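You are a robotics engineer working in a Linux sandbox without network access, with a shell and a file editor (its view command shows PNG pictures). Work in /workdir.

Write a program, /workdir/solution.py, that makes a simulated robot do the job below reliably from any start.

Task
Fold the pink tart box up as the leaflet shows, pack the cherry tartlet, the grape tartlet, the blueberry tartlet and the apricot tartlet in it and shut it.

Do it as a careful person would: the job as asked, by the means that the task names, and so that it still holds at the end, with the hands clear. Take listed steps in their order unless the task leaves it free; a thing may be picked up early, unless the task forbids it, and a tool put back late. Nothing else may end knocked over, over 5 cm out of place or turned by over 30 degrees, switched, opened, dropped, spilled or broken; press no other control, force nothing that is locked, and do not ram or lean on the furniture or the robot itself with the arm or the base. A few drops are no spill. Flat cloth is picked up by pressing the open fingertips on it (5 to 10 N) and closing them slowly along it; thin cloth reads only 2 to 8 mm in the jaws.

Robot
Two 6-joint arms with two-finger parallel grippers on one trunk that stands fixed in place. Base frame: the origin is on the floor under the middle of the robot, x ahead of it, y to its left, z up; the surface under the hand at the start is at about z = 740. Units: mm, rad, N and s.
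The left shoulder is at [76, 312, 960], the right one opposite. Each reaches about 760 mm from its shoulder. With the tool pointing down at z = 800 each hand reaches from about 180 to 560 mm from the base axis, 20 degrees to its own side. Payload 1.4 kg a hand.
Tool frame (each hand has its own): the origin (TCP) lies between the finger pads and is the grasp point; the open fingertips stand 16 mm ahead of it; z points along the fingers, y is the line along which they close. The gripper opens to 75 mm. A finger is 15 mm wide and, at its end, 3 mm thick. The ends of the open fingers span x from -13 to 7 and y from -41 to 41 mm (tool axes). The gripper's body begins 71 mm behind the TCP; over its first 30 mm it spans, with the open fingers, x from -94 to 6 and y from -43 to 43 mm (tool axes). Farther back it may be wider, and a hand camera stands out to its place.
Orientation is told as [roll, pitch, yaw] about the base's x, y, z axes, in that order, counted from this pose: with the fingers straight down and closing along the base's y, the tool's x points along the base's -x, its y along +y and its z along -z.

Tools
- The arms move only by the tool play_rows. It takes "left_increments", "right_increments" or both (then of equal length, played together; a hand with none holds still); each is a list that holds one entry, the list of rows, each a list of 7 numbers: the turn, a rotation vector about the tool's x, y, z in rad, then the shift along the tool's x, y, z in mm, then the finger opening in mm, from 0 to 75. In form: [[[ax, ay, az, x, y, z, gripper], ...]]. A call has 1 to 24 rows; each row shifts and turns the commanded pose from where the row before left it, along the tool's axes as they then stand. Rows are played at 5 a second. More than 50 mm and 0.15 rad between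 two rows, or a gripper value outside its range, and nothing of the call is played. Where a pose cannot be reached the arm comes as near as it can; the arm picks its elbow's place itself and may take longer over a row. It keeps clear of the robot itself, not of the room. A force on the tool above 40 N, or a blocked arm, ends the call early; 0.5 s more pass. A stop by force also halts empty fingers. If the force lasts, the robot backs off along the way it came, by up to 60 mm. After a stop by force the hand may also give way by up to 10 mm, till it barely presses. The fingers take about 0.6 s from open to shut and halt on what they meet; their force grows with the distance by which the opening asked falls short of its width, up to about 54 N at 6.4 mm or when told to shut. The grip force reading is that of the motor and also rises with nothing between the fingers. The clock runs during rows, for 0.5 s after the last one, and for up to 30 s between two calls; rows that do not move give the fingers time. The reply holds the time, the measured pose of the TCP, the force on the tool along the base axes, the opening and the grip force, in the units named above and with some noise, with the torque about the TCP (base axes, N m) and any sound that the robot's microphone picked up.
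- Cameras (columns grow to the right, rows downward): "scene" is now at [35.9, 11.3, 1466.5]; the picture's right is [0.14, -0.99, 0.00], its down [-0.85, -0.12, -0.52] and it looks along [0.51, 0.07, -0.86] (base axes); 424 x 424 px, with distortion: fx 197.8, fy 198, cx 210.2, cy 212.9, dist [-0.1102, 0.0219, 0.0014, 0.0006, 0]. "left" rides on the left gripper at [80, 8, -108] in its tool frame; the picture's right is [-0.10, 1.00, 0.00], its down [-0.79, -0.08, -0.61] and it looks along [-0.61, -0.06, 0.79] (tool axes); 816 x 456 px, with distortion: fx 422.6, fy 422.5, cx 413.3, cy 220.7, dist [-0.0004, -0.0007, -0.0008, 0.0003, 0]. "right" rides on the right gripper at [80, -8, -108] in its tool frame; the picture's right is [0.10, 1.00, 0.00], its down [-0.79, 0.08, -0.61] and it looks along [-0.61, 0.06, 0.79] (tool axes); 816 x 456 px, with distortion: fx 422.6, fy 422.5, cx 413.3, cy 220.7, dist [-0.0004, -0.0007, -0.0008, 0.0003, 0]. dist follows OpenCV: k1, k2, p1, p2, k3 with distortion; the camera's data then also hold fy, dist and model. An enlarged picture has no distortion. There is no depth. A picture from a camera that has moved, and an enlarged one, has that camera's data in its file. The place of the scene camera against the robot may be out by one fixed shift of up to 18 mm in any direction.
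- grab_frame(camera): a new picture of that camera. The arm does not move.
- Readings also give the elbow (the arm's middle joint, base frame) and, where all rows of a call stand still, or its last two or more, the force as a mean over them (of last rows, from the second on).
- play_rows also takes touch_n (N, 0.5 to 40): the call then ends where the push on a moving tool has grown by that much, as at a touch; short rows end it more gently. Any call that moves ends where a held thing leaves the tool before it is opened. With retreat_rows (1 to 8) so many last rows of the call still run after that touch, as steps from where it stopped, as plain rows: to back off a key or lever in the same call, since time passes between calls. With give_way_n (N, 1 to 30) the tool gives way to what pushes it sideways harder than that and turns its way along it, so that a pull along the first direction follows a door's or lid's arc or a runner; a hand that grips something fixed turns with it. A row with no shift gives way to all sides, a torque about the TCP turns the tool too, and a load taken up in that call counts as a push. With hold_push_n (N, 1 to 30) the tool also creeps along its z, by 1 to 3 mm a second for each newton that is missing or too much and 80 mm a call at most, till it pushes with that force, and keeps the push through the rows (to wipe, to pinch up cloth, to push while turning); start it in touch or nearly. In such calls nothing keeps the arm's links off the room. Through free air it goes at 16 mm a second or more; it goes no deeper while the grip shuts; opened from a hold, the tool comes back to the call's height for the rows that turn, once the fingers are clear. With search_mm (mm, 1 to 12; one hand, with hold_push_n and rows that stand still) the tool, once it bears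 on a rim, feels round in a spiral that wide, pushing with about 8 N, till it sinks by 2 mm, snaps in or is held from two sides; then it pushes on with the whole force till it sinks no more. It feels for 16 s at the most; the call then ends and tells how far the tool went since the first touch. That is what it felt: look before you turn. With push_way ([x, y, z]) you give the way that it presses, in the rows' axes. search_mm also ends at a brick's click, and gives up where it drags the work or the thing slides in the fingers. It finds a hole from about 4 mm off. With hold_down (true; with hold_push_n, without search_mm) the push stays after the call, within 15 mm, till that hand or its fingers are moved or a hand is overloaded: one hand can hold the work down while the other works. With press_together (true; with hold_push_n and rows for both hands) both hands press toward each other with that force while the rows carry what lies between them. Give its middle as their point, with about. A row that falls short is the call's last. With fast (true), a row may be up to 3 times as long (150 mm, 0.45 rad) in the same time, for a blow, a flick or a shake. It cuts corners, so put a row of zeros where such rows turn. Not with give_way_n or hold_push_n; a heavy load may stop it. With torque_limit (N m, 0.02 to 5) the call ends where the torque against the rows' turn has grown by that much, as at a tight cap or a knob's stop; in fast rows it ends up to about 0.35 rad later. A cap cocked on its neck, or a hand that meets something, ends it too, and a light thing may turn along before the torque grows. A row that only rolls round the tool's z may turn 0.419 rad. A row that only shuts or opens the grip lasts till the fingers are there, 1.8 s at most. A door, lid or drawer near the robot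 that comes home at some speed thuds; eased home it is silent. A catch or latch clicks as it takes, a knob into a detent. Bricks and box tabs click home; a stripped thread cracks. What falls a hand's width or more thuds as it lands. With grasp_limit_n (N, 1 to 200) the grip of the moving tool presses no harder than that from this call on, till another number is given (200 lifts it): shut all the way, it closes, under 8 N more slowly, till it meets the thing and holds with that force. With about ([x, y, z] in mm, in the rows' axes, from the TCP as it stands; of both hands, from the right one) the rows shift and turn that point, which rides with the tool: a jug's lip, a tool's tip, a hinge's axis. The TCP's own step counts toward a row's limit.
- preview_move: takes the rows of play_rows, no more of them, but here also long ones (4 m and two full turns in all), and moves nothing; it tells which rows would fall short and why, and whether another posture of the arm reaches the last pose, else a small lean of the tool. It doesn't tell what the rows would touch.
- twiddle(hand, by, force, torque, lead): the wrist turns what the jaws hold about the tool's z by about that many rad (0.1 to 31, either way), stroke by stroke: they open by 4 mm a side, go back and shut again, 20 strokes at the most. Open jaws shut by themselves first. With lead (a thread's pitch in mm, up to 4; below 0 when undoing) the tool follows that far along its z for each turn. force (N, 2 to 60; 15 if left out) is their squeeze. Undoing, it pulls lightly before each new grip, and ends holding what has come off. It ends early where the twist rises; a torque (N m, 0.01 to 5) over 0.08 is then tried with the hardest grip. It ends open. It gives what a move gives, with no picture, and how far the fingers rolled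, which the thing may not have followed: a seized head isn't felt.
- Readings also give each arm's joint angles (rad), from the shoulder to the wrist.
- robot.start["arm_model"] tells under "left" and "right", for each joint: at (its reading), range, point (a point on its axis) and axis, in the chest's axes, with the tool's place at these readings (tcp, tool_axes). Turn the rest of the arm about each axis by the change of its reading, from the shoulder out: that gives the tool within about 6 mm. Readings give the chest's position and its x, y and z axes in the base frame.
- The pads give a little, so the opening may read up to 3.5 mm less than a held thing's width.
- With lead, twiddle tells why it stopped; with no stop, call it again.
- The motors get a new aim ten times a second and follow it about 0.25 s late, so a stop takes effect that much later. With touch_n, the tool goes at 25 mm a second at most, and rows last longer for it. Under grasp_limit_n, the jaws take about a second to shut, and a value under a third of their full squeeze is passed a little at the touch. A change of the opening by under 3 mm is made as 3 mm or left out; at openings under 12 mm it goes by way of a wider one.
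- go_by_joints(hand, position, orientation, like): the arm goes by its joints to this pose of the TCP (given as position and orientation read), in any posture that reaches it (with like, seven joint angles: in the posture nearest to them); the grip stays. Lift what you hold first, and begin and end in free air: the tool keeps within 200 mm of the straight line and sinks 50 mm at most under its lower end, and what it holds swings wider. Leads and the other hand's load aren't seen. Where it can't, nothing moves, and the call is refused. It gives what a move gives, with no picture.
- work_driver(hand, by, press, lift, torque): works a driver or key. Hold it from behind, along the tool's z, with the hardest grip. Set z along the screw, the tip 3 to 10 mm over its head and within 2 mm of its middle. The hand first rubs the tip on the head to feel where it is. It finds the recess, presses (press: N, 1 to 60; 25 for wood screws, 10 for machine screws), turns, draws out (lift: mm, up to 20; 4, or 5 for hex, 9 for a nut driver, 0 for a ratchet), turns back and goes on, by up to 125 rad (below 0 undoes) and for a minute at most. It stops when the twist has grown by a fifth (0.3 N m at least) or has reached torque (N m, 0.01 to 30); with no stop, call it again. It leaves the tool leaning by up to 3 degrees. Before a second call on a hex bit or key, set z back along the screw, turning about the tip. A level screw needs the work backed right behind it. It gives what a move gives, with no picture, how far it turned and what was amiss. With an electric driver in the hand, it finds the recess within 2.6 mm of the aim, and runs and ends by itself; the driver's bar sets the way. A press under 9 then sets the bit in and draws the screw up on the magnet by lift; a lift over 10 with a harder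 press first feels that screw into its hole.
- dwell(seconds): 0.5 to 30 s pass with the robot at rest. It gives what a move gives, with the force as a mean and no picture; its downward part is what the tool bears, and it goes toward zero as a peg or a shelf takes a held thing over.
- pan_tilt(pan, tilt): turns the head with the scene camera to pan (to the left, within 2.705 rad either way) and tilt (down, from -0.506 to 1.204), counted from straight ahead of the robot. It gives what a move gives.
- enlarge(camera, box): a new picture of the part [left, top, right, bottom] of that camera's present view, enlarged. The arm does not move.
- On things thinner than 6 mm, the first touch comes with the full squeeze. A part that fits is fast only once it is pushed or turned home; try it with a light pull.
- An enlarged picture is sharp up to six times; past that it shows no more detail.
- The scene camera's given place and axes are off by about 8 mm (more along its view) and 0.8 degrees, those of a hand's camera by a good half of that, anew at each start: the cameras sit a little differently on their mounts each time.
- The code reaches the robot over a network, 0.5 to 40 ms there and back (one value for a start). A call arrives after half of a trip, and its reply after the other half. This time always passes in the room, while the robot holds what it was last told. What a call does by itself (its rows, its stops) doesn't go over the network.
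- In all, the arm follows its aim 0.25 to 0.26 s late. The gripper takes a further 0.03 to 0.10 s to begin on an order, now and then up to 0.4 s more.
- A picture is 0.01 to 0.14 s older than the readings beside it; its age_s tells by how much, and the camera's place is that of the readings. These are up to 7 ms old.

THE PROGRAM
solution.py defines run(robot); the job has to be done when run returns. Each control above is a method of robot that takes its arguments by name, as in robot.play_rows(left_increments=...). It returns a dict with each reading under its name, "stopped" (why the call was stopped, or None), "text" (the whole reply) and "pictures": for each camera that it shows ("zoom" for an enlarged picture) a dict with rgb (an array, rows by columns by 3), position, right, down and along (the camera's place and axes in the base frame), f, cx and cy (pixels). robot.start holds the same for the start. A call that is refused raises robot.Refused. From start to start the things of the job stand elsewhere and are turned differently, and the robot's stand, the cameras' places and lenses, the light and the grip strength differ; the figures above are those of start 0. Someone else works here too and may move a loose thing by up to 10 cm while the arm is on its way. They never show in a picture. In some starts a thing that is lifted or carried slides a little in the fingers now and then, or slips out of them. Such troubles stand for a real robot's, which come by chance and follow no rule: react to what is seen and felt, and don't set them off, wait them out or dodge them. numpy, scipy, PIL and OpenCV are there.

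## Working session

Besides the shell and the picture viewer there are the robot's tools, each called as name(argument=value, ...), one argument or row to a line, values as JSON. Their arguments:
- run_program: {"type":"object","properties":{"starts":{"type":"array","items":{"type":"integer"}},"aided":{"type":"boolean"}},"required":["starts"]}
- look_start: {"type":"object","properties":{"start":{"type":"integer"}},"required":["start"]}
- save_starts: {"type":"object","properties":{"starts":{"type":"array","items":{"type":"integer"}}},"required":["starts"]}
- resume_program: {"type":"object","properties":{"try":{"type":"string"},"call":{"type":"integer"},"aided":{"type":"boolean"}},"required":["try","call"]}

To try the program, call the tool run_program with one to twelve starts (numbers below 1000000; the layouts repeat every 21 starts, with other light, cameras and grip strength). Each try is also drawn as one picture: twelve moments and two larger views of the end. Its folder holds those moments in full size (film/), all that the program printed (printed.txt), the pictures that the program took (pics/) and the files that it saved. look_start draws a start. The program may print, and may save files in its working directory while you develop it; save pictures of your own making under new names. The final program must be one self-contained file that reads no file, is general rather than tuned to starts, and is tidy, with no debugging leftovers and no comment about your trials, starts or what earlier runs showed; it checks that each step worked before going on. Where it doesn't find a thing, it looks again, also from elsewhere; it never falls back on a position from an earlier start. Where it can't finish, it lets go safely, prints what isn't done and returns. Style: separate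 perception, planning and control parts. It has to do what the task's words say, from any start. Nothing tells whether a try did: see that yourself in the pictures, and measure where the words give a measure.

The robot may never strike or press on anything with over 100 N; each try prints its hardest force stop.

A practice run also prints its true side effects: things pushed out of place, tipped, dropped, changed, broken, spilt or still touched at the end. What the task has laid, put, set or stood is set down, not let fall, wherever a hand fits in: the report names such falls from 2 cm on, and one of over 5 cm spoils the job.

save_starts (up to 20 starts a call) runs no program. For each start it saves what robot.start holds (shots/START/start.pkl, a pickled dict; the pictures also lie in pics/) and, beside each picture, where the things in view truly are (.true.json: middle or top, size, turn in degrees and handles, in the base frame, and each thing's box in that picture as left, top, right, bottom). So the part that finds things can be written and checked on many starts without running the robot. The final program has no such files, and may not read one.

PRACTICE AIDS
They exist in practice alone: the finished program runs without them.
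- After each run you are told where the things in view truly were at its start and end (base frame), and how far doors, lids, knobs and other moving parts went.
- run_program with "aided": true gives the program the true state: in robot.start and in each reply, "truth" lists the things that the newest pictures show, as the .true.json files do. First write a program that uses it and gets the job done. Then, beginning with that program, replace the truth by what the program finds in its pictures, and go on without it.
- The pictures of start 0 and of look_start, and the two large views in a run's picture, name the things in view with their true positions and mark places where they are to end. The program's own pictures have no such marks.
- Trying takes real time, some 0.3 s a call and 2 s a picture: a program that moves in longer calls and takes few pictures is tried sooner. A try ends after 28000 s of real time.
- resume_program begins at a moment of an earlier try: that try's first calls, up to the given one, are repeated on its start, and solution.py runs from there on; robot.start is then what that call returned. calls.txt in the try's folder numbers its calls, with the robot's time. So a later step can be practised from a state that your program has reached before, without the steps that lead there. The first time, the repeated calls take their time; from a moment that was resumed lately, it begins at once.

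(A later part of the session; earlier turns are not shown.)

```bash
cd /workdir && for s in 90 96 105; do echo "#### $s"; sed -n '/CP.*pack the/,$p' runs/085_start$s/out.txt | cut -c1-250; done
```

```text
#### 90
== CP 584 t=987 pack the tartlets | (378,-127,1)y0 NS=90 FS=90 NBE=87 FBE=91 back=34 flap=62 NW=96 FW=91 
  look#586 l 0.96 217 err(3,-0,-0) 
#587 clamp_box l[-70 41 34][-96 41 34] e[-1 1 -1] F[-2 3 2] g26/0 | 
#589 clamp_box l[-80 37 35] e[1 -3 1] F[-2 3 9] g2/28 | (380,-127,1)y1 
#591 lower_lid r[-0 -254 107] e[-0 3 2] F[4 -4 -1] g0/35 | 
#592 lower_lid r[0 -237 131] e[0 2 1] F[3 -3 -1] g0/34 | 
#593 lower_lid r[-1 -215 151] e[-1 1 0] F[2 -2 -0] g0/35 | lid=1 
#594 lower_lid r[1 -189 168] e[1 1 -0] F[2 -4 0] g0/36 | lid=2 
#595 lower_lid r[1 -165 181] e[1 -1 -0] F[5 -4 2] g0/36 | NBE=88 
#596 lower_lid r[0 -138 189] e[0 -0 -1] F[3 -3 -0] g0/35 | lid=4 
#597 lower_lid r[1 -120 191] e[1 -1 0] F[5 -3 0] g0/35 | 
#598 lower_lid r[0 -101 190] e[0 -1 0] F[3 -2 1] g0/35 | lid=6 
#599 lower_lid r[-0 -83 187] e[-0 0 -1] F[4 -2 0] g0/36 | NBE=89 
#600 lower_lid r[-0 -67 182] e[-0 -2 -2] F[5 -2 1] g0/36 | lid=9 
#601 lower_lid r[0 -50 176] e[0 -0 -1] F[5 -2 0] g0/36 | lid=17 
#602 lower_lid r[-1 -38 172] e[-1 1 1] F[2 -2 2] g0/36 | lid=22 
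#603 lower_lid r[1 -28 165] e[1 2 1] F[0 -1 3] g0/35 | lid=28 
#604 lower_lid r[1 -21 155] e[1 0 -0] F[0 -1 4] g0/35 | lid=33 
#605 unclamp_box l[-80 37 36] e[0 -1 1] F[-4 4 2] g2/28 | 
#607 unclamp_box l[2 165 118][2 177 102] e[2 1 -0] F[-6 -0 1] g20/0 | back=90 
#608 lower_lid r[0 -15 147] e[0 -1 0] F[0 -1 3] g0/35 | lid=38 
#609 lower_lid r[-0 -8 137] e[-0 -1 -1] F[1 -2 4] g0/35 | lid=43 
#610 lower_lid r[-1 -1 130] e[-1 0 1] F[1 -2 3] g0/35 | lid=48 
#611 lower_lid r[-1 2 119] e[-1 0 -0] F[0 -1 4] g0/36 | lid=54 
#612 lower_lid r[-0 6 110] e[-0 1 -0] F[-1 -0 3] g0/36 | lid=59 
#613 lower_lid r[-0 7 100] e[-0 -0 -1] F[1 -0 4] g0/36 | lid=64 
#614 lower_lid r[0 8 92] e[0 -1 0] F[1 -1 4] g0/36 | (380,-126,1)y1 lid=68 
  look#615 l 0.82 67c err(5,0,-1) 
#616 tuck_flap r[-1 4 93] e[-1 1 -2] F[-3 -1 2] g0/35 | lid=67 
#617 tuck_flap l[29 137 65][-32 137 65] e[-1 1 -3] F[4 -1 -2] g60/0 | 
  look#618 l 0.95 95 err(3,-0,-1) 
#619 follow_both l[-29 105 68][31 105 69] e[1 -1 0] F[-4 2 1] g60/0 r[1 2 94] e[1 -1 -1] F[-2 0 -0] g0/36 | lid=66 
#620 follow_both l[-28 104 67][33 104 67] e[3 2 0] F[-4 4 0] g60/0 r[1 -0 93] e[1 -4 -2] F[4 1 -0] g0/35 | 
#621 follow_both l[-29 104 66][31 104 66] e[1 2 -1] F[2 0 1] g60/0 r[0 2 94] e[0 -1 -1] F[-3 -3 1] g0/35 | flap=64 
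#622 follow_both l[-30 99 61][30 99 61] e[-0 2 -0] F[-3 5 1] g60/0 r[-0 2 94] e[-0 -1 -1] F[2 -1 1] g0/36 | flap=73 
#623 follow_both l[30 91 55][-31 91 55] e[-1 -0 -2] F[-3 5 1] g60/0 r[-1 2 93] e[-1 -1 -1] F[4 -2 0] g0/35 | (379,-126,1)y1 flap=88 
#624 follow_both l[29 87 53][-31 87 54] e[-1 3 -2] F[-3 6 0] g60/1 r[-1 3 93] e[-1 -1 -1] F[-4 -4 2] g0/35 | flap=93 
#625 follow_both l[29 86 55][-32 86 55] e[-1 2 -1] F[-4 6 1] g60/0 r[-1 2 94] e[-1 -1 -1] F[-4 -4 2] g0/35 | flap=95 
#626 follow_both l[29 76 56][-32 76 56] e[-2 -1 -0] F[-4 6 0] g60/1 r[-1 3 94] e[-1 -1 -1] F[4 -1 2] g0/35 | flap=109 
  look#627 l 0.76 71c err(3,-0,-0) flap=103/111!
#628 guide_flap l[28 77 52][-32 77 53] e[-2 -1 -4] F[3 -1 -3] g60/0 r[-1 4 87] e[-1 -3 -1] F[1 -1 6] g0/35 | (379,-127,1)y1 lid=72 
#629 guide_flap l[29 77 52][-32 78 53] e[-2 -2 -4] F[4 -1 -3] g60/0 r[-1 4 84] e[-1 -5 3] F[1 -4 13] g0/35 | lid=74 flap=107 
#630 guide_flap l[28 77 52][-32 78 53] e[-2 -3 -4] F[4 -2 -3] g60/0 r[-1 3 78] e[-1 -7 4] F[-2 -7 18] g0/35 | lid=79 
#631 guide_flap l[29 77 52][-32 78 53] e[-2 -5 -4] F[5 -2 -4] g60/0 r[-2 3 77] e[-2 -8 7] F[-1 -9 22] g0/35 | 
slope 0.2305260128771099 True
#632 tuck_flap r[-1 2 79] e[-1 -9 2] F[-3 -1 -0] g0/35 | (379,-134,1)y0 lid=81 flap=96 
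#633 tuck_flap l[-29 145 63][32 146 63] e[2 3 -3] F[3 -3 -2] g60/0 | (378,-137,1)y0 flap=91 
  look#634 l 0.88 74 err(4,2,-0) lid=76/81 flap=8/91! score
#635 tuck_flap r[-2 -1 93] e[-2 -4 -2] F[-1 1 -4] g0/36 | 
#636 tuck_flap r[-2 4 94] e[-2 1 -0] F[-0 -1 -3] g0/35 | 
#637 tuck_flap l[-24 133 109][36 133 110] e[6 -3 5] F[-0 0 -2] g60/0 | back=86 
  look#638 l 0.35 38c err(4,2,-0) back=90/86 lid=66/81! flap=8/91! score
#639 follow_both l[-28 106 105][32 106 105] e[2 0 1] F[-3 4 0] g60/0 r[3 -0 95] e[3 -4 0] F[-0 0 -2] g0/36 | 
#640 follow_both l[-28 104 105][32 104 106] e[2 -2 1] F[-5 4 0] g60/0 r[3 4 97] e[3 1 2] F[-1 -1 -1] g0/35 | 
#641 follow_both l[29 106 104][-32 106 104] e[-1 0 -0] F[-5 2 0] g60/0 r[-6 3 91] e[-6 0 -4] F[-2 -0 2] g0/35 | 
#642 follow_both l[29 105 105][-31 105 105] e[-1 -0 0] F[-1 -0 1] g60/0 r[4 -0 94] e[4 -3 -0] F[-2 0 -1] g0/35 | 
#643 follow_both l[25 113 87][-36 113 88] e[-5 3 -7] F[-0 -0 1] g60/0 r[2 4 98] e[2 1 3] F[4 0 -0] g0/35 | 
#644 follow_both l[30 110 92][-31 110 92] e[-1 0 -3] F[-0 -1 -3] g60/0 r[0 1 94] e[0 -3 -1] F[0 0 2] g0/35 | 
#645 follow_both l[-29 105 85][32 105 85] e[1 -3 6] F[0 -0 1] g60/0 r[-3 4 94] e[-3 0 -0] F[-4 -1 0] g0/35 | 
#646 follow_both l[24 112 73][-37 112 73] e[-6 4 -6] F[-0 0 3] g60/0 r[1 2 95] e[1 -1 0] F[-2 -0 2] g0/35 | 
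#647 follow_both l[28 105 79][-32 105 79] e[-2 -3 -0] F[-4 1 2] g60/0 r[-6 2 90] e[-6 -2 -4] F[1 0 2] g0/35 | 
#648 follow_both l[28 109 78][-32 109 78] e[-2 1 -1] F[-3 1 -1] g60/0 r[-1 4 94] e[-1 0 -0] F[-2 -2 -1] g0/36 | 
#649 follow_both l[-28 95 70][32 95 70] e[2 -6 4] F[-3 3 1] g60/0 r[0 1 93] e[0 -3 -2] F[1 -0 -2] g0/35 | 
#650 follow_both l[28 99 65][-32 100 65] e[-2 -1 -1] F[-0 -0 2] g60/0 r[1 1 94] e[1 -2 -1] F[4 1 -0] g0/35 | 
#651 follow_both l[-28 82 63][32 81 64] e[2 -8 7] F[-4 4 2] g60/0 r[-0 3 94] e[-0 -1 -0] F[-6 -1 -1] g0/36 | 
#652 follow_both l[30 87 56][-30 88 55] e[0 -1 -0] F[-0 0 2] g60/0 r[1 4 96] e[1 1 1] F[-4 -2 -0] g0/36 | 
#653 follow_both l[-29 74 56][32 74 56] e[1 0 -0] F[-5 5 -0] g60/0 r[-4 2 91] e[-4 -2 -3] F[3 -0 1] g0/35 | (379,-147,1)y0 lid=76 flap=90 
#654 follow_both l[-29 73 57][31 73 57] e[1 -1 1] F[-3 5 1] g60/0 r[-0 3 94] e[-0 -1 -0] F[1 -0 -3] g0/35 | (379,-149,1)y0 
  look#655 l 0.62 65c err(2,0,-2) back=91/86 lid=67/75! flap=103/90!
#656 guide_flap l[-33 91 48][27 92 47] e[-3 16 -9] F[-4 5 1] g60/0 r[-9 3 81] e[-9 -4 -6] F[1 1 4] g0/36 | (374,-159,1)y1 lid=80 flap=69 
slope 0.27468060558438373 False
#657 tuck_flap r[-3 -1 94] e[-3 -5 -0] F[-0 1 -2] g0/35 | 
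#658 tuck_flap l[-31 141 62][29 142 61] e[-1 7 -5] F[4 -3 -2] g60/0 | lid=72 flap=63 
  look#659 l 0.93 92 err(4,2,-1) back=92/86 lid=66/72! flap=60/63 score
#660 tuck_flap r[-1 -0 95] e[-1 -4 0] F[4 2 -0] g0/36 | 
#661 tuck_flap r[-3 3 94] e[-3 -1 -1] F[-4 -2 -0] g0/36 | 
#662 tuck_flap r[-2 2 93] e[-2 -1 -1] F[-5 -2 -0] g0/35 | 
#663 tuck_flap l[26 137 64][-34 138 65] e[-4 1 -4] F[4 -2 -1] g60/0 | 
  look#664 l 0.91 90c err(2,-0,-1) back=92/86 lid=66/72 flap=60/63 score
#665 follow_both l[-29 107 69][31 107 69] e[1 0 1] F[-4 4 1] g60/0 r[2 3 96] e[2 -1 1] F[4 0 -1] g0/35 | 
#666 follow_both l[29 103 67][-31 103 67] e[-1 1 -0] F[-5 4 1] g60/0 r[1 4 95] e[1 1 0] F[4 -0 -0] g0/35 | 
#667 follow_both l[-30 97 61][30 97 61] e[0 -1 -1] F[-4 5 1] g60/0 r[1 3 93] e[1 0 -1] F[-4 1 1] g0/35 | flap=69 
#668 follow_both l[-30 92 58][31 92 58] e[0 0 0] F[-3 5 1] g60/0 r[-2 2 94] e[-2 -2 -0] F[-1 0 -2] g0/35 | (374,-160,1)y0 flap=77 
#669 follow_both l[-30 83 59][31 83 60] e[0 -3 3] F[-4 7 1] g60/0 r[-2 2 98] e[-2 -1 3] F[4 -1 1] g0/34 | (374,-161,1)y0 lid=71 flap=87 
#670 follow_both l[-29 86 54][31 86 53] e[1 0 -2] F[-5 4 -0] g60/0 r[-2 4 94] e[-2 1 -0] F[-4 -2 2] g0/36 | lid=73 flap=86 
#671 follow_both l[-29 84 54][32 84 54] e[1 5 -2] F[-5 8 -0] g60/0 r[-0 4 95] e[-0 1 0] F[0 -1 2] g0/35 | (375,-162,1)y0 flap=88 
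#672 follow_both l[-30 80 56][31 81 55] e[1 1 -1] F[-4 6 -1] g60/0 r[1 1 95] e[1 -3 1] F[3 0 2] g0/34 | (375,-163,1)y1 flap=90 
  look#673 l 0.79 77c err(2,0,-1) back=92/86 lid=65/73! flap=103/90!
#674 guide_flap l[28 80 55][-32 80 55] e[-2 0 -1] F[-5 8 -0] g60/0 r[-1 9 88] e[-1 2 1] F[-4 -3 7] g0/36 | (375,-164,1)y1 lid=75 flap=99 
#675 guide_flap l[29 79 55][-31 79 56] e[-1 -2 -1] F[3 -1 -2] g60/0 r[-7 8 75] e[-7 -0 -6] F[1 -5 9] g0/35 | (372,-167,2)y1 lid=83 
slope 0.20866724925448743 True
#676 tuck_flap r[-13 5 65] e[-13 -6 -9] F[-2 -2 3] g0/36 | (368,-172,1)y0 lid=88 flap=90 
#677 tuck_flap l[-29 146 63][32 146 63] e[1 5 -3] F[3 -4 -2] g60/0 | (368,-173,1)y0 
  look#678 l 0.91 74 err(5,2,0) back=93/86! flap=104/90! score
#679 press_lid r[-11 8 57] e[-11 -4 -8] F[-0 2 3] g0/35 | back=87 lid=92 flap=88 
#680 press_lid r[-2 13 64] e[-2 1 -2] F[0 -1 -3] g0/35 | 
#681 press_lid r[-3 9 56] e[-3 -4 -3] F[-0 0 3] g0/35 | 
#682 press_lid r[3 11 59] e[3 -2 1] F[-4 -1 2] g0/36 | 
#683 press_lid r[-2 13 57] e[-2 0 -2] F[-1 0 2] g0/35 | 
#684 press_lid r[1 14 61] e[1 0 2] F[0 -1 -3] g0/35 | 
#685 press_lid r[-1 13 52] e[-1 -1 -0] F[-0 -2 5] g0/36 | lid=94 flap=86 
#686 press_lid r[-1 14 51] e[-1 0 3] F[-6 -2 6] g0/35 | lid=93 flap=88 
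#687 press_lid r[-1 14 50] e[-1 0 2] F[-3 -2 11] g0/35 | flap=88 
#688 press_lid r[-1 14 50] e[-1 1 2] F[-2 -4 15] g0/35 | 
#690 press_lid r[4 -79 160] e[4 -2 2] F[0 1 -2] g0/35 | (369,-172,1)y0 FBE=90 lid=95 flap=85 
  look#694 h 0.79 218c err(3,-0,-0) back=89/88 lid=94/95 flap=90/85 score
== CP 694 t=1110 shut the lid | (369,-172,1)y0 NS=90 FS=90 NFE=90 NBE=90 FBE=90 back=88 lid=95 NW=96 FW=91 
END 694 1109.9 (369,-172,1)y0 NS=90 FS=90 NFE=90 NBE=90 FBE=90 back=88 lid=95 NW=96 FW=91 
#### 96
== CP 629 t=1067 pack the tartlets | (382,-136,1)y-1 NS=91 FS=89 NFE=90 NBE=86 FBE=85 back=32 lid=-1 flap=59 NW=96 FW=90 
  look#631 l 0.99 220 err(-1,5,-0) 
#632 clamp_box l[-69 38 33][-95 38 33] e[-1 -2 -1] F[-3 4 2] g26/0 | 
#636 clamp_box l[-83 41 32] e[-2 1 -2] F[2 -3 4] g2/29 | (380,-136,1)y-2 
#638 lower_lid r[-0 -259 101] e[-0 2 3] F[3 -4 -0] g0/42 | 
#639 lower_lid r[-1 -242 126] e[-1 0 1] F[4 -4 -0] g0/42 | 
#640 lower_lid r[-1 -218 147] e[-1 1 -1] F[3 -4 -0] g0/42 | NBE=87 lid=1 
#641 lower_lid r[1 -194 166] e[1 -1 -1] F[4 -4 0] g0/43 | lid=2 
#642 lower_lid r[2 -167 181] e[2 -2 1] F[2 -4 -0] g0/42 | NBE=88 lid=3 
#643 lower_lid r[-3 -137 188] e[-3 0 -1] F[3 -2 1] g0/42 | lid=4 
#644 lower_lid r[-2 -117 191] e[-2 2 0] F[4 -4 1] g0/42 | 
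#645 lower_lid r[-1 -101 190] e[-1 0 0] F[4 -2 0] g0/42 | NBE=89 lid=6 
#646 lower_lid r[1 -85 187] e[1 -2 -0] F[2 -3 0] g0/42 | 
#647 lower_lid r[0 -67 182] e[0 -1 -1] F[4 -3 1] g0/43 | lid=9 
#648 lower_lid r[2 -49 177] e[2 -0 -0] F[4 -2 -0] g0/42 | lid=17 
#649 lower_lid r[-2 -36 169] e[-2 3 -2] F[-1 -1 2] g0/42 | lid=24 
#650 lower_lid r[-2 -29 163] e[-2 1 -1] F[4 -2 1] g0/43 | lid=28 
#651 lower_lid r[0 -23 155] e[0 -1 -0] F[1 -2 3] g0/42 | lid=33 
#652 unclamp_box l[-83 42 32] e[-0 -1 1] F[-1 -0 2] g2/29 | (380,-135,2)y-2 
#654 unclamp_box l[1 163 116][2 175 100] e[1 -1 -2] F[-4 -0 1] g20/0 | (380,-135,1)y-2 back=90 
#655 lower_lid r[1 -15 148] e[1 -1 0] F[0 -1 3] g0/42 | lid=38 
#656 lower_lid r[1 -6 138] e[1 1 -1] F[1 -1 3] g0/42 | lid=44 
#657 lower_lid r[1 -0 129] e[1 2 0] F[0 -2 3] g0/42 | lid=49 
#658 lower_lid r[0 2 121] e[0 0 1] F[-0 -1 3] g0/42 | lid=53 
#659 lower_lid r[-1 6 109] e[-1 0 -2] F[-2 -2 2] g0/42 | lid=59 
#660 lower_lid r[-0 8 100] e[-0 0 -1] F[0 -2 4] g0/42 | lid=64 
#661 lower_lid r[-0 9 92] e[-0 1 1] F[1 -1 3] g0/42 | lid=68 
  look#662 l 0.82 67c err(0,6,0) 
#663 tuck_flap r[1 3 94] e[1 0 -0] F[-0 -1 -2] g0/43 | lid=66 
#664 tuck_flap l[28 135 64][-32 135 65] e[-2 -2 -5] F[4 -2 -1] g60/0 | 
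  look#665 l 0.89 93 err(-1,6,0) 
#666 follow_both l[29 105 70][-31 106 70] e[-1 -2 0] F[-4 4 1] g60/0 r[3 1 95] e[3 -2 1] F[-0 -0 -1] g0/43 | 
#667 follow_both l[-31 105 67][30 106 67] e[-0 2 -1] F[-4 4 1] g60/0 r[1 2 95] e[1 -1 0] F[3 -0 2] g0/42 | (379,-135,1)y-2 
#668 follow_both l[29 100 59][-31 100 59] e[-1 2 -3] F[-3 6 1] g60/0 r[-1 3 94] e[-1 -1 -1] F[3 -1 3] g0/42 | flap=71 
#669 follow_both l[30 99 60][-31 99 60] e[-1 1 -3] F[4 -1 -1] g60/1 r[0 0 94] e[0 -3 -0] F[-3 -1 2] g0/42 | flap=72 
#670 follow_both l[29 95 58][-31 95 58] e[-1 3 1] F[-4 6 0] g60/0 r[-1 2 95] e[-1 -1 0] F[-3 -4 3] g0/42 | flap=79 
#671 follow_both l[-29 85 54][31 85 54] e[1 0 -2] F[-5 8 1] g60/0 r[0 3 94] e[0 -1 -0] F[-2 -4 4] g0/42 | (380,-136,1)y-2 flap=94 
#672 follow_both l[-30 75 55][31 75 55] e[1 -2 -1] F[-4 6 -0] g60/0 r[2 1 93] e[2 -3 -1] F[2 -1 4] g0/42 | (381,-137,1)y-2 flap=106 
  look#673 l 0.68 71c err(-2,2,0) 
#674 guide_flap l[-32 79 53][29 79 52] e[-2 1 -4] F[-5 7 -2] g60/1 r[1 6 86] e[1 -1 -2] F[0 -2 9] g0/42 | lid=74 flap=107 
#675 guide_flap l[28 79 51][-33 79 52] e[-2 -0 -4] F[1 0 -2] g60/0 r[1 6 84] e[1 -2 3] F[-2 -4 16] g0/43 | front=89 lid=75 
#676 guide_flap l[28 79 52][-32 79 53] e[-2 -2 -3] F[3 0 -4] g60/0 r[0 5 79] e[0 -5 5] F[-2 -6 19] g0/42 | lid=79 
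#677 guide_flap l[28 79 53][-32 79 53] e[-2 -4 -3] F[3 -2 -6] g60/0 r[0 6 79] e[0 -6 9] F[-2 -7 25] g0/42 | 
slope 0.24997927488388572 False
#678 tuck_flap r[2 -1 95] e[2 -4 1] F[0 1 -2] g0/43 | (377,-155,1)y-4 lid=75 flap=84 
#679 tuck_flap l[-29 141 62][32 141 63] e[1 -2 -3] F[4 -3 -2] g60/0 | (377,-156,1)y-4 lid=74 flap=61 
  look#680 l 0.73 74c err(1,8,1) lid=66/74! flap=77/61! score
#681 tuck_flap r[-4 -1 92] e[-4 -5 -3] F[4 1 0] g0/43 | 
#682 tuck_flap r[-3 2 93] e[-3 -1 -1] F[0 -1 -2] g0/42 | lid=73 
#683 tuck_flap r[3 4 97] e[3 1 3] F[-2 -0 -1] g0/42 | lid=71 
#684 tuck_flap r[4 2 96] e[4 -1 1] F[2 1 -0] g0/43 | 
#685 tuck_flap r[-2 3 93] e[-2 -1 -2] F[2 -0 2] g0/42 | lid=73 
#686 tuck_flap l[29 128 60][-31 128 60] e[-1 -1 0] F[-4 3 1] g60/0 | 
  look#687 l 0.97 77c err(-0,5,1) lid=67/73 flap=24/61! score
#688 follow_both l[30 104 94][-31 104 94] e[-1 -5 1] F[2 -0 -2] g60/0 r[0 2 95] e[0 -1 1] F[0 1 -2] g0/42 | lid=71 
#689 follow_both l[26 110 92][-34 110 92] e[-4 1 -1] F[4 -4 -1] g60/0 r[-1 4 95] e[-1 1 1] F[4 -0 1] g0/42 | 
#690 follow_both l[-28 113 95][32 113 95] e[2 4 1] F[-4 3 -1] g60/0 r[-0 2 94] e[-0 -2 -1] F[1 1 1] g0/43 | 
#691 follow_both l[29 110 93][-31 110 94] e[-1 1 -0] F[-4 3 1] g60/0 r[0 3 94] e[0 -0 -0] F[-4 -2 1] g0/42 | 
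#692 follow_both l[-28 106 89][32 106 90] e[2 -4 3] F[0 -0 1] g60/0 r[0 2 93] e[0 -1 -1] F[5 2 0] g0/42 | 
#693 follow_both l[-27 109 84][33 109 85] e[3 -1 -2] F[0 0 1] g60/0 r[-1 4 93] e[-1 1 -1] F[4 -1 0] g0/42 | 
#694 follow_both l[-31 118 82][30 118 81] e[-1 8 -5] F[-0 -1 -2] g60/0 r[0 3 95] e[0 -0 0] F[0 1 -2] g0/42 | 
#695 follow_both l[-29 111 97][31 111 97] e[1 1 11] F[4 -3 -0] g60/0 r[-1 5 96] e[-1 2 1] F[-3 -2 -1] g0/42 | 
#696 follow_both l[29 98 80][-32 99 79] e[-1 -7 6] F[-1 2 2] g60/0 r[-1 2 88] e[-1 -2 -6] F[-4 1 2] g0/42 | lid=74 
#697 follow_both l[30 101 77][-30 102 76] e[0 -4 3] F[-4 3 0] g60/0 r[-5 1 90] e[-5 -3 -4] F[3 0 -1] g0/43 | 
#698 follow_both l[-29 105 74][32 104 74] e[2 -1 1] F[-1 -0 2] g60/0 r[2 6 99] e[2 3 4] F[-1 -1 -1] g0/42 | (378,-156,1)y-4 lid=70 
#699 follow_both l[-31 109 70][30 109 69] e[-0 3 -4] F[2 -1 0] g60/0 r[1 6 96] e[1 3 2] F[2 -2 1] g0/42 | lid=72 
#700 follow_both l[29 98 62][-31 98 62] e[-1 -0 -0] F[-5 5 1] g60/0 r[-0 2 94] e[-0 -1 -0] F[-1 0 3] g0/42 | (377,-157,1)y-4 lid=73 flap=66 
#701 follow_both l[30 88 55][-31 88 55] e[-1 1 -1] F[-5 6 0] g60/0 r[-1 3 94] e[-1 -0 -0] F[-1 -2 3] g0/42 | flap=83 
#702 follow_both l[-29 75 56][31 75 56] e[1 1 -0] F[-4 6 -0] g60/0 r[2 -0 95] e[2 -4 0] F[-4 -2 3] g0/42 | (379,-160,1)y-4 flap=98 
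#703 follow_both l[-29 74 56][31 74 56] e[1 -0 -0] F[3 1 -2] g60/0 r[2 1 95] e[2 -2 0] F[0 -4 6] g0/42 | lid=72 flap=101 
  look#704 l 0.71 70c err(-1,5,1) lid=65/72!
#705 guide_flap l[29 79 54][-31 78 54] e[-1 4 -2] F[2 1 -2] g60/0 r[0 7 87] e[0 1 -0] F[-1 -2 9] g0/42 | lid=75 flap=102 
#706 guide_flap l[28 77 53][-32 77 53] e[-2 1 -3] F[4 -1 -0] g60/0 r[-2 8 78] e[-2 -1 -3] F[1 -3 11] g0/42 | lid=81 flap=106 
#707 guide_flap l[29 77 53][-32 77 53] e[-1 -1 -3] F[2 -1 -1] g60/0 r[-2 8 77] e[-2 -3 2] F[-2 -6 17] g0/42 | 
#708 guide_flap l[30 78 53][-31 78 54] e[-1 -1 -3] F[3 -2 -3] g60/1 r[-2 8 76] e[-2 -4 6] F[-2 -6 21] g0/42 | 
slope 0.219779130024039 True
#709 tuck_flap r[-1 6 77] e[-1 -4 2] F[-2 0 3] g0/42 | 
#710 tuck_flap l[-29 138 61][31 138 61] e[1 -2 -5] F[4 -3 -2] g60/0 | (379,-161,1)y-4 flap=91 
  look#711 l 0.87 62c err(0,7,1) lid=77/81 flap=104/91! score
#712 press_lid r[-7 7 58] e[-7 -5 -8] F[1 0 1] g0/42 | (378,-162,1)y-4 lid=91 flap=88 
#713 press_lid r[0 8 64] e[0 -4 -2] F[-1 -0 -2] g0/42 | 
#714 press_lid r[2 16 69] e[2 4 3] F[-0 -1 -2] g0/42 | 
#715 press_lid r[3 10 68] e[3 -2 2] F[2 1 2] g0/42 | 
#716 press_lid r[-1 9 63] e[-1 -3 -2] F[0 -1 3] g0/42 | 
#717 press_lid r[1 11 54] e[1 -3 -5] F[-3 -1 0] g0/42 | lid=94 flap=86 
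#718 press_lid r[-3 15 59] e[-3 2 -0] F[4 0 -3] g0/43 | 
#719 press_lid r[2 13 61] e[2 -1 2] F[-2 0 -2] g0/42 | 
#720 press_lid r[-0 14 58] e[-0 0 -1] F[-3 -1 1] g0/43 | 
#721 press_lid r[-0 11 52] e[-0 -3 -0] F[0 1 3] g0/43 | lid=95 flap=85 
#722 press_lid r[-0 13 52] e[-0 -0 0] F[-4 -1 1] g0/42 | 
#723 press_lid r[-0 14 51] e[-0 0 3] F[-1 -1 6] g0/42 | 
#724 press_lid r[-0 14 51] e[-0 1 3] F[-2 -1 8] g0/42 | lid=93 flap=87 
#725 press_lid r[-0 15 50] e[-0 2 2] F[-3 -3 12] g0/42 | lid=92 flap=88 
#726 press_lid r[1 13 50] e[1 -0 2] F[-7 -2 12] g0/42 | 
#728 press_lid r[5 -80 161] e[5 -4 3] F[-0 1 -2] g0/42 | (379,-162,1)y-4 FBE=89 back=88 lid=95 flap=85 
  look#732 h 0.80 230c err(-1,5,0) back=88/88 lid=94/95 FBE=85/89 score
== CP 732 t=1182 shut the lid | (379,-162,1)y-4 NS=90 FS=90 NFE=90 NBE=90 FBE=89 rim=91 back=88 lid=95 NW=96 FW=90 
END 732 1182.4 (379,-162,1)y-4 NS=90 FS=90 NFE=90 NBE=90 FBE=89 rim=91 back=88 lid=95 NW=96 FW=90 
#### 105
== CP 649 t=1062 pack the tartlets | (385,-120,1)y1 NS=90 FS=90 NBE=86 FBE=87 back=34 flap=57 NW=92 FW=91 
  look#651 l 0.93 160 err(-1,-4,-0) 
#652 clamp_box l[-68 41 32][-94 41 32] e[0 1 -3] F[-3 3 3] g26/0 | 
#656 clamp_box l[-83 42 31] e[-2 2 -3] F[1 -3 1] g2/27 | (383,-120,1)y1 
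#658 lower_lid r[3 -250 111] e[3 5 3] F[4 -4 -1] g0/42 | 
#659 lower_lid r[2 -234 133] e[2 2 1] F[3 -3 -1] g0/42 | 
#660 lower_lid r[-0 -213 154] e[-0 1 2] F[3 -3 0] g0/42 | lid=1 
#661 lower_lid r[1 -190 169] e[1 -1 -0] F[3 -3 0] g0/42 | NBE=88 lid=2 
#662 lower_lid r[-1 -164 180] e[-1 0 -2] F[4 -3 0] g0/42 | 
#663 lower_lid r[-0 -137 188] e[-0 1 -1] F[3 -3 0] g0/41 | NBE=88 lid=4 
#664 lower_lid r[-0 -118 192] e[-0 1 1] F[4 -3 1] g0/42 | 
#665 lower_lid r[-0 -103 188] e[-0 -2 -1] F[5 -3 1] g0/41 | lid=6 
#666 lower_lid r[-0 -82 187] e[-0 1 -1] F[4 -2 1] g0/42 | NBE=89 
#667 lower_lid r[-0 -67 182] e[-0 -1 -1] F[4 -3 1] g0/42 | lid=9 
#668 lower_lid r[1 -52 177] e[1 -3 -1] F[4 -2 0] g0/42 | lid=16 
#669 lower_lid r[-1 -39 170] e[-1 -0 -1] F[-0 -2 2] g0/41 | lid=22 
#670 lower_lid r[1 -29 164] e[1 1 0] F[1 -3 2] g0/41 | lid=28 
#671 lower_lid r[1 -20 159] e[1 1 3] F[-1 -1 2] g0/42 | lid=32 
#672 unclamp_box l[-83 41 32] e[0 -1 1] F[-1 -0 4] g2/28 | 
#674 unclamp_box l[1 164 118][2 176 102] e[1 0 -0] F[-6 -0 1] g20/0 | (383,-119,1)y0 back=90 
#675 lower_lid r[1 -12 150] e[1 2 3] F[-1 -1 4] g0/42 | lid=38 
#676 lower_lid r[0 -7 137] e[0 -0 -1] F[-1 -1 3] g0/41 | lid=43 
#677 lower_lid r[1 -2 129] e[1 -0 0] F[1 -1 4] g0/41 | lid=48 
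#678 lower_lid r[1 2 120] e[1 0 0] F[0 -0 3] g0/41 | lid=53 
#679 lower_lid r[0 4 110] e[0 -1 -0] F[1 -1 3] g0/42 | (383,-118,1)y0 lid=57 
#680 lower_lid r[0 7 102] e[0 0 1] F[0 0 2] g0/42 | lid=62 
#681 lower_lid r[-0 8 91] e[-0 -0 -0] F[0 -0 3] g0/42 | lid=68 
  look#682 l 0.67 58c err(1,-5,-0) 
#683 tuck_flap r[-0 3 94] e[-0 0 -0] F[-0 -1 -1] g0/42 | lid=66 
#684 tuck_flap l[-31 137 67][30 137 66] e[-0 0 -4] F[4 -2 -2] g60/0 | 
  look#685 l 0.69 75c err(-2,-4,-0) 
#686 follow_both l[-29 106 72][31 106 72] e[1 -1 1] F[-5 4 1] g60/0 r[2 1 94] e[2 -2 -0] F[0 -2 -2] g0/42 | 
#687 follow_both l[-29 104 68][32 104 68] e[1 1 -1] F[-5 3 0] g60/0 r[1 2 95] e[1 -1 0] F[2 -0 0] g0/42 | flap=60 
#688 follow_both l[-29 100 62][31 100 62] e[1 2 -1] F[-4 4 1] g60/0 r[0 2 95] e[0 -1 0] F[2 -1 3] g0/41 | flap=70 
#689 follow_both l[-30 93 56][31 93 56] e[0 1 -1] F[-4 5 0] g60/0 r[-0 3 94] e[-0 -0 -0] F[2 -1 2] g0/41 | (382,-118,1)y1 flap=83 
#690 follow_both l[-30 86 54][30 87 54] e[-0 2 -2] F[-4 6 0] g60/0 r[0 3 95] e[0 -0 1] F[2 -2 1] g0/42 | flap=93 
#691 follow_both l[29 77 55][-31 78 56] e[-1 0 -1] F[-3 6 -0] g60/1 r[1 3 95] e[1 -0 1] F[1 -2 2] g0/42 | (382,-119,1)y0 flap=106 
  look#692 l 0.49 53c err(-1,-3,-0) 
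#693 guide_flap l[28 77 54][-32 77 55] e[-2 -1 -1] F[4 0 -2] g60/0 r[-0 6 85] e[-0 -1 -3] F[1 -3 8] g0/42 | lid=71 flap=107 
#694 guide_flap l[28 78 54][-32 78 54] e[-2 -2 -2] F[3 -1 -1] g60/0 r[-1 6 83] e[-1 -3 2] F[-2 -6 15] g0/42 | 
#695 guide_flap l[28 78 54][-32 78 54] e[-2 -3 -2] F[4 -0 -2] g60/0 r[-1 4 73] e[-1 -7 -1] F[0 -5 15] g0/41 | lid=81 flap=106 
slope 0.1953137001798801 True
#696 tuck_flap r[-1 4 74] e[-1 -7 1] F[-1 -6 13] g0/42 | 
#697 tuck_flap l[-29 139 62][32 140 62] e[1 -1 -4] F[5 -3 -2] g60/0 | lid=87 flap=91 
  look#698 l 0.83 95c err(-2,-3,1) flap=23/91! score
#699 tuck_flap r[2 -0 93] e[2 -4 -2] F[0 1 -3] g0/41 | 
#700 tuck_flap r[-2 5 95] e[-2 1 1] F[4 1 -1] g0/42 | 
#701 tuck_flap l[-28 137 93][32 137 93] e[2 -2 -1] F[-0 0 -3] g60/0 | 
  look#702 l 0.44 69c err(-2,-3,1) lid=65/87! flap=23/91! score
#703 follow_both l[-30 110 94][30 110 94] e[0 0 0] F[-4 3 1] g60/0 r[-2 1 92] e[-2 -2 -3] F[2 1 0] g0/42 | 
#704 follow_both l[-27 108 94][34 108 95] e[4 -1 1] F[-4 3 0] g60/0 r[-4 5 91] e[-4 1 -3] F[0 -0 -3] g0/42 | 
#705 follow_both l[29 109 92][-31 109 93] e[-1 0 -2] F[4 -2 -2] g60/0 r[1 1 95] e[1 -3 0] F[-1 1 -2] g0/42 | 
#706 follow_both l[29 108 90][-32 108 91] e[-1 -2 4] F[-1 0 2] g60/0 r[-2 5 94] e[-2 2 -0] F[3 -0 -1] g0/41 | 
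#707 follow_both l[-27 111 86][33 112 87] e[3 2 -0] F[0 -0 2] g60/0 r[2 2 95] e[2 -1 1] F[4 2 -1] g0/42 | 
#708 follow_both l[-28 111 85][33 111 85] e[3 1 -1] F[-4 3 -0] g60/0 r[1 6 95] e[1 3 1] F[4 1 -2] g0/41 | 
#709 follow_both l[28 98 77][-32 98 77] e[-2 -8 3] F[2 2 2] g60/0 r[-2 -0 94] e[-2 -4 -1] F[2 1 -1] g0/42 | 
#710 follow_both l[-27 104 74][33 104 74] e[3 -2 1] F[-1 0 2] g60/0 r[-3 4 93] e[-3 1 -1] F[2 -0 -1] g0/42 | 
#711 follow_both l[-30 107 71][30 108 70] e[-0 2 -3] F[3 -2 -2] g60/0 r[-1 -0 93] e[-1 -4 -1] F[-2 0 -1] g0/41 | 
#712 follow_both l[29 107 70][-32 107 71] e[-1 1 -3] F[1 -1 -2] g60/0 r[-1 5 95] e[-1 2 0] F[1 -1 -2] g0/41 | 
#713 follow_both l[31 91 70][-30 92 69] e[0 -6 7] F[-4 2 1] g60/0 r[3 3 97] e[3 -1 2] F[-1 0 -2] g0/42 | 
#714 follow_both l[-29 94 66][31 93 67] e[1 -5 4] F[-0 -0 2] g60/0 r[0 1 93] e[0 -2 -2] F[4 1 -0] g0/42 | 
#715 follow_both l[25 102 59][-35 102 60] e[-5 4 -3] F[-4 3 1] g60/0 r[-0 2 92] e[-0 -2 -2] F[-1 1 -1] g0/42 | 
#716 follow_both l[28 100 60][-33 100 61] e[-2 2 -2] F[-4 2 -0] g60/0 r[5 4 100] e[5 1 5] F[-4 -1 -1] g0/42 | 
#717 follow_both l[30 82 58][-31 82 58] e[-0 -5 2] F[-5 4 0] g60/0 r[-1 5 94] e[-1 2 -1] F[1 -1 3] g0/42 | (382,-120,1)y0 
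#718 follow_both l[-28 83 57][33 83 58] e[2 -4 2] F[-4 2 1] g60/0 r[4 4 96] e[4 1 2] F[5 1 -1] g0/41 | 
#719 follow_both l[29 88 54][-32 88 54] e[-1 1 -2] F[1 -2 0] g60/0 r[1 3 94] e[1 -0 -0] F[2 1 -1] g0/42 | 
#720 follow_both l[-29 71 59][32 71 59] e[1 -3 3] F[-4 3 1] g60/0 r[-3 4 93] e[-3 1 -2] F[-3 -1 -1] g0/42 | (382,-131,1)y1 
#721 follow_both l[30 72 57][-30 72 56] e[-0 -2 1] F[-2 0 3] g60/0 r[1 1 96] e[1 -2 1] F[-4 -1 0] g0/42 | 
  look#722 l 0.52 51c err(-2,9,-0) lid=65/87! flap=103/91!
#723 guide_flap l[-29 89 47][31 91 47] e[1 15 -9] F[1 -2 -0] g60/0 r[-18 2 70] e[-18 -4 -18] F[0 -0 1] g0/42 | 
slope 0.15898734104168497 False
#724 tuck_flap r[1 -1 94] e[1 -4 -0] F[0 0 -2] g0/42 | 
#725 tuck_flap l[-31 134 63][30 134 63] e[-1 -1 -3] F[3 -2 -2] g60/0 | 
  look#726 l 0.65 53c err(-2,-4,-0) lid=66/87! flap=104/91! score
#727 tuck_flap r[-1 1 91] e[-1 -2 -4] F[4 1 -1] g0/42 | 
#728 tuck_flap r[-1 3 93] e[-1 -1 -1] F[2 1 -1] g0/42 | 
#729 tuck_flap l[28 123 55][-32 123 55] e[-2 -2 -1] F[-5 2 0] g60/0 | 
  look#730 l 0.80 56c err(-3,-3,-0) lid=66/87! flap=104/91! score
#731 follow_both l[-29 94 57][31 94 57] e[1 -0 1] F[-4 3 2] g60/0 r[1 6 96] e[1 3 2] F[3 1 -0] g0/42 | 
#732 follow_both l[-29 92 56][31 93 56] e[1 1 0] F[-5 4 1] g60/0 r[2 2 95] e[2 -2 1] F[2 1 -0] g0/42 | 
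#733 follow_both l[27 90 54][-33 90 54] e[-3 1 -2] F[-6 3 1] g60/0 r[-4 4 93] e[-4 1 -2] F[1 -2 1] g0/41 | 
#734 follow_both l[27 88 54][-34 89 55] e[-4 -1 -1] F[0 -1 -0] g60/0 r[-4 0 92] e[-4 -3 -2] F[-3 -0 0] g0/42 | 
#735 follow_both l[-29 88 56][31 89 55] e[1 -1 -1] F[1 -2 -2] g60/0 r[0 7 95] e[0 3 0] F[-3 -1 -0] g0/41 | 
#736 follow_both l[-28 85 59][32 85 59] e[2 -1 3] F[-4 1 -0] g60/0 r[4 3 95] e[4 -0 0] F[-4 0 0] g0/42 | 
#737 follow_both l[-29 86 57][31 86 58] e[1 -0 1] F[-0 0 2] g60/0 r[4 3 97] e[4 -0 3] F[4 -0 -0] g0/42 | 
#738 follow_both l[26 84 56][-34 85 56] e[-4 -1 -0] F[0 0 3] g60/0 r[-7 -2 88] e[-7 -5 -7] F[-2 1 2] g0/42 | 
#739 follow_both l[30 84 57][-30 84 57] e[-0 -2 1] F[-5 2 1] g60/0 r[-6 4 91] e[-6 1 -3] F[0 -1 -3] g0/42 | 
#740 follow_both l[-29 84 56][31 84 56] e[1 1 -0] F[-4 4 1] g60/0 r[4 2 96] e[4 -1 2] F[-0 1 -3] g0/42 | (382,-132,1)y1 
#741 follow_both l[30 84 55][-30 84 55] e[0 1 -1] F[-4 3 1] g60/0 r[3 5 96] e[3 2 2] F[-4 -2 -1] g0/41 | 
#742 follow_both l[28 83 55][-32 83 56] e[-2 0 -1] F[2 1 -1] g60/0 r[1 2 94] e[1 -1 -1] F[-3 -0 0] g0/41 | (382,-133,1)y1 
#743 follow_both l[-28 75 61][32 75 62] e[2 -4 6] F[-3 3 1] g60/1 r[-0 3 94] e[-0 -0 -0] F[-3 1 0] g0/42 | (382,-139,1)y1 
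#744 follow_both l[-27 78 56][33 78 57] e[3 -1 1] F[0 1 2] g60/0 r[-3 10 95] e[-3 6 0] F[2 -0 -1] g0/41 | (383,-140,1)y1 
#745 follow_both l[-31 78 55][30 79 55] e[-1 -1 -1] F[-1 -0 1] g60/0 r[1 2 95] e[1 -1 0] F[4 0 -2] g0/41 | 
  look#746 l 0.51 52c err(-4,6,-0) lid=66/87! flap=103/91!
#747 guide_flap l[24 76 55][-36 77 57] e[-6 -4 -0] F[2 -1 1] g60/0 r[-16 3 69] e[-16 -3 -18] F[0 -2 1] g0/42 | 
slope 0.15156535884151323 True
#748 tuck_flap r[-12 5 59] e[-12 -7 -10] F[-0 -2 3] g0/41 | lid=90 flap=89 
#749 tuck_flap l[-30 139 62][31 139 62] e[0 -0 -4] F[4 -3 -2] g60/0 | 
  look#750 l 0.87 81c err(-3,-4,-0) lid=86/90 flap=104/89! score
#751 press_lid r[-10 8 57] e[-10 -5 -9] F[-1 1 2] g0/41 | back=87 lid=92 
#752 press_lid r[-5 9 59] e[-5 -3 -7] F[0 0 -2] g0/42 | 
#753 press_lid r[3 13 66] e[3 1 0] F[2 -0 -2] g0/41 | 
#754 press_lid r[2 13 66] e[2 0 1] F[3 1 -2] g0/42 | 
#755 press_lid r[-3 12 56] e[-3 -1 -3] F[0 -0 3] g0/42 | (383,-141,1)y1 flap=88 
#756 press_lid r[-2 13 59] e[-2 0 0] F[3 1 -1] g0/42 | 
#757 press_lid r[2 14 51] e[2 1 -1] F[-3 -2 2] g0/42 | lid=95 flap=85 
#758 press_lid r[3 13 51] e[3 -0 3] F[-2 -0 4] g0/41 | 
#759 press_lid r[3 14 50] e[3 0 2] F[-1 -2 5] g0/42 | 
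#760 press_lid r[3 14 50] e[3 1 2] F[-1 -3 6] g0/42 | 
#761 press_lid r[3 15 50] e[3 1 2] F[-2 -3 8] g0/42 | lid=93 flap=87 
#762 press_lid r[3 15 50] e[3 1 2] F[-0 -1 7] g0/42 | 
#764 press_lid r[6 -79 162] e[6 -2 4] F[0 1 -2] g0/42 | FBE=89 lid=95 flap=85 
  look#768 h 0.84 228c err(-1,-4,0) back=89/88 lid=93/95 score
== CP 768 t=1191 shut the lid | (383,-141,1)y1 NS=90 FS=90 NFE=90 NBE=89 FBE=89 back=88 lid=95 NW=92 FW=91 
END 768 1190.8 (383,-141,1)y1 NS=90 FS=90 NFE=90 NBE=89 FBE=89 back=88 lid=95 NW=92 FW=91 
```

```bash
cd /workdir && cat src/a_geometry.py | sed -n '1,140p'; sed -n '/^def on_lid/,$p' src/c_planning.py; grep -n "^def \|^class " src/c_planning.py
```

```text
"""Fold the pink tart box, pack the four tartlets in it and shut it.

Units are mm, rad, N and s.  Box axes: x across the box (away from the robot), y towards its
front wall, z up from the table.  Panels are described as they lie in the flat blank.
"""
import contextlib
import itertools
import re

import cv2
import numpy as np
from scipy.ndimage import map_coordinates
from scipy.spatial.transform import Rotation

# ======================================================================================
# Geometry
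# ======================================================================================

TABLE = 740.0
EX, EY, EZ = np.eye(3)
HANDS = ("left", "right")
POINTING_DOWN = np.diag([-1.0, 1.0, -1.0])


class Failed(Exception):
    """A step could not be done."""


def vec(*values):
    return np.array(values, float)


def unit(v):
    v = np.asarray(v, float)
    return v / np.maximum(np.linalg.norm(v, axis=-1, keepdims=True), 1e-12)


def cross(a, b):
    return a[..., [1, 2, 0]] * b[..., [2, 0, 1]] - a[..., [2, 0, 1]] * b[..., [1, 2, 0]]


def turn(v):
    """Rotation matrix of a rotation vector."""
    return cv2.Rodrigues(np.asarray(v, float))[0]


def turn_of(matrix):
    """Rotation vector of a rotation matrix."""
    return Rotation.from_matrix(matrix).as_rotvec()


def pose(rotation=np.eye(3), position=(0, 0, 0)):
    matrix = np.eye(4)
    matrix[:3, :3], matrix[:3, 3] = rotation, position
    return matrix


def turn_about(point, v):
    rotation = turn(v)
    return pose(rotation, point - rotation @ point)


def apply(matrix, points):
    return np.asarray(points, float) @ matrix[:3, :3].T + matrix[:3, 3]


def axes(z, x):
    """Rotation with the given z axis and its x axis as near to x as can be."""
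    z = unit(z)
    x = unit(np.asarray(x, float) - z * np.dot(x, z))
    return np.stack([x, cross(z, x), z], 1)


def blend(a, b, share):
    """The pose that lies that share of the way from a to b."""
    rotation = a[:3, :3] @ turn(share * turn_of(a[:3, :3].T @ b[:3, :3]))
    return pose(rotation, a[:3, 3] + share * (b[:3, 3] - a[:3, 3]))


def hinge_twist(point, axis):
    """Motion (shift of the origin, turn) made by a unit turn about an axis through a point."""
    return np.concatenate([cross(point, axis), axis], -1)


def rigid_twists(point, frame=np.eye(3)):
    """Six twists: shifts along the frame's axes, then turns about them through the point."""
    return np.vstack([np.hstack([frame.T, np.zeros((3, 3))]), hinge_twist(point[None], frame.T)])


# ======================================================================================
# The box
# ======================================================================================

CARD = 3.0
HALF_WIDTH, HALF_LENGTH, HEIGHT = 81.5, 86.5, 49.0


class Panel:
    """One stiff piece of the blank.  Its outline starts and ends on the crease it hangs from."""

    def __init__(self, name, parent, pivot, axis, outline, creases=()):
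        self.name, self.parent = name, parent
        self.pivot, self.axis = vec(*pivot, CARD / 2), vec(*axis, 0)
        self.outline = np.array(outline, float)
        self.cuts = [(a, b) for i, (a, b) in enumerate(zip(self.outline, self.outline[1:])) if i not in creases]
        hull = cv2.convexHull(self.outline.astype(np.float32))[:, 0].astype(float)
        self.middle = hull.mean(0)
        normals = unit(np.roll(hull, -1, 0) - hull)[:, ::-1] * [1, -1]
        self.normals = normals * np.sign(((hull - self.middle) * normals).sum(1))[:, None]
        self.limits = (hull * self.normals).sum(1)

    def outside(self, points):
        """How far points of the blank's plane lie outside the panel (below 0 within it)."""
        return (points[..., :2] @ self.normals.T - self.limits).max(-1)


def make_panels():
    def mirrored(half):
        return half + [(-x, y) for x, y in half[::-1]]

    panels = [
        Panel("base", None, (0, 0), (0, 0), mirrored([(81.5, -86.5), (81.5, 86.5)]), range(3)),
        Panel("front", "base", (0, 86.5), (1, 0), mirrored([(81.5, 86.5), (82.9, 92), (82.9, 136.8)]), [0, 2, 4]),
        Panel("rim", "front", (0, 135.5), (1, 0), mirrored([(78.3, 135.5), (78.3, 142.5)]), range(3)),
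        Panel("inner", "rim", (0, 142.5), (1, 0),
              mirrored([(78.3, 142.5), (75.8, 189.8), (62, 189.8), (60.5, 192.7), (29, 192.7), (27.5, 189.8)])),
        Panel("back", "base", (0, -86.5), (-1, 0), mirrored([(81.7, -86.5), (81.7, -135.5)]), [1]),
        Panel("lid", "back", (0, -135.5), (-1, 0), mirrored([(77.7, -135.5), (77.7, -298.5)]), range(3)),
        Panel("flap", "lid", (0, -298.5), (-1, 0), mirrored([(72, -298.5), (61, -340)]))]
    for side, s in (("far", 1), ("near", -1)):
        def placed(points):
            return [(s * x, y) for x, y in points]

        panels += [
            Panel(f"{side} side", "base", (s * 81.5, 0), (0, -s),
                  placed([(81.5, 84), (130.3, 84), (130.3, -84), (81.5, -84)]), [0, 2]),
            Panel(f"{side} front ear", f"{side} side", (0, 83.5), (1, 0),
                  placed([(84.6, 83.5), (84.6, 143.6), (118, 143.6), (128.4, 123.6), (128.4, 83.5)])),
            Panel(f"{side} back ear", f"{side} side", (0, -83.5), (-1, 0),
                  placed([(85, -83.5), (85, -139.4), (119, -139.4), (128.7, -119.5), (128.7, -83.5)])),
def on_lid(box, angles, rise, lever, force=1.5):
    """The step that has the right hand's shut fingers on the lid, which slopes up at an angle."""
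    poses = fold(box, {**angles, "back": np.pi / 2, "lid": np.pi / 2 - rise})
    return Step(touching(poses, "lid", (0, -135.5 - lever), box[:3, :3] @ leaning(-0.45, 0.3), finger_points(0)),
                0, force * poses["lid"][:3, 2], 50)


def plan_tuck(box, angles, rise, lever, deeper):
    """Pairs of steps: first the backs of the left fingers bend the flap in, then they guide it while the right ones take the lid down."""
    rotation, heel = box[:3, :3] @ leaning(0.72, 0, -np.pi / 2), vec(-19.3, 0, 0)

    def left(y, z, force):
        return Step(pose(rotation, apply(box, (0, y, z)) - rotation @ heel), 60, -force * box[:3, 1], 50, point=heel)

    def edge(flap):
        return apply(fold(np.eye(4), {"back": np.pi / 2, "lid": np.pi / 2 - rise, "flap": flap})["flap"], (0, -340, 0))

    rest = min(angles["flap"], 1.5)
    bending = [(left(edge(flap)[1], max(edge(max(flap, rest))[2] - 1, 82), 4 * max(flap - rest, 0)), on_lid(box, angles, rise, lever, 1.5 + (flap > rest)))
               for flap in np.linspace(rest - 0.15, np.pi / 2 + rise - 0.17 + deeper / 41, 6)]
    return bending, [(left(y - deeper, 82, 3), on_lid(box, angles, lower, lever, force))
                     for y, lower, force in ((71, 0.35, 6), (72.5, 0.28, 9), (74, 0.21, 10), (76, 0.16, 11))]


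PLACES = ((29, 29), (-35, 28), (-30, -35), (35, -37))
PAD = vec(-3, 0, 2)
RELEASED, CARRIED, GENTLE = 58.0, 65.0, 2.0
HAND_CAMERA = [(x, y, z) for x in (60, 102) for y in (-15, 8, 31) for z in (-95, -125)]
HAND_HULL = HAND_CAMERA + [(102, y, -145) for y in (-15, 31)] + [(x, y, z) for x in (-94, 0) for y in (-82, 82) for z in (-95, -110)]
TRUNK_FRONT = 158.0


def at_tartlet(rim, lean, heading, above=0.0):
    """The pose with a tartlet's rim between the pads, or that far above; the hand leans back from a heading."""
    rotation = turn(EZ * heading) @ turn(-EY * lean) @ POINTING_DOWN
    return pose(rotation, rim + EZ * above - rotation @ PAD)


def viewing(rim, lean, heading):
    """The pose above a tartlet from which the hand's camera has it in full view."""
    return at_tartlet(rim - 60 * lean * turn(EZ * heading)[:, 0], lean, heading, 55)


def clears_trunk(tool):
    """Whether the hand's body and its camera stay ahead of the robot's trunk."""
    return apply(tool, HAND_HULL)[:, 0].min() > TRUNK_FRONT


def room_around(tool, opening, poses, rims):
    """How far the fingers and the hand's camera stay from the box's walls and from the tartlets."""
    points = apply(tool, np.vstack([finger_points(opening)[::2], HAND_CAMERA]))

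    def distance(a, b):
        return np.where((a > 0) & (b > 0), np.hypot(a, b), np.maximum(a, b)).min()

    walls = []
    for name in HINGES:
        local = apply(np.linalg.inv(poses[name]), points)
        walls.append(distance(PANELS[name].outside(local), np.abs(local[:, 2] - CARD / 2) - CARD / 2) + 2)
    return min(walls + [distance(np.linalg.norm(points[:, :2] - rim[:2], axis=1) - TART_RADIUS, points[:, 2] - rim[2]) for rim in rims])
12:class Step:
20:def pointing(frame, place, z, x, point=TIP):
26:def rest_after(bend):
31:def bend_for(rest):
35:def crease_moment(crease, bend, rest):
41:def in_steps(openings, first):
52:def widest_foot(width, rest):
57:def plan_tilt(width, rest, foot, steepest):
64:def plan_fold(width, rest, foot, bend, steepest, highest):
99:class Pinch:
122:def leaning(forwards, sideways=0.0, roll=0.0):
127:def finger_points(opening, sides=(1, -1)):
136:def hand_points():
141:def touching(poses, name, spot, rotation, points, tip=TIP, gap=0.0):
149:def astride(box, side, angle, along, height, lean, way):
159:def plan_ear(box, angles, ear, rotation, bend):
177:def plan_sweep(box, angles, side, rotation, bend):
189:def plan_raise(box, angles, bend):
201:def plan_roll(box, angles):
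227:def plan_carry(box, angles, back, lid):
239:def plan_lower(box, angles):
254:def on_lid(box, angles, rise, lever, force=1.5):
261:def plan_tuck(box, angles, rise, lever, deeper):
286:def at_tartlet(rim, lean, heading, above=0.0):
292:def viewing(rim, lean, heading):
297:def clears_trunk(tool):
302:def room_around(tool, opening, poses, rims):
```

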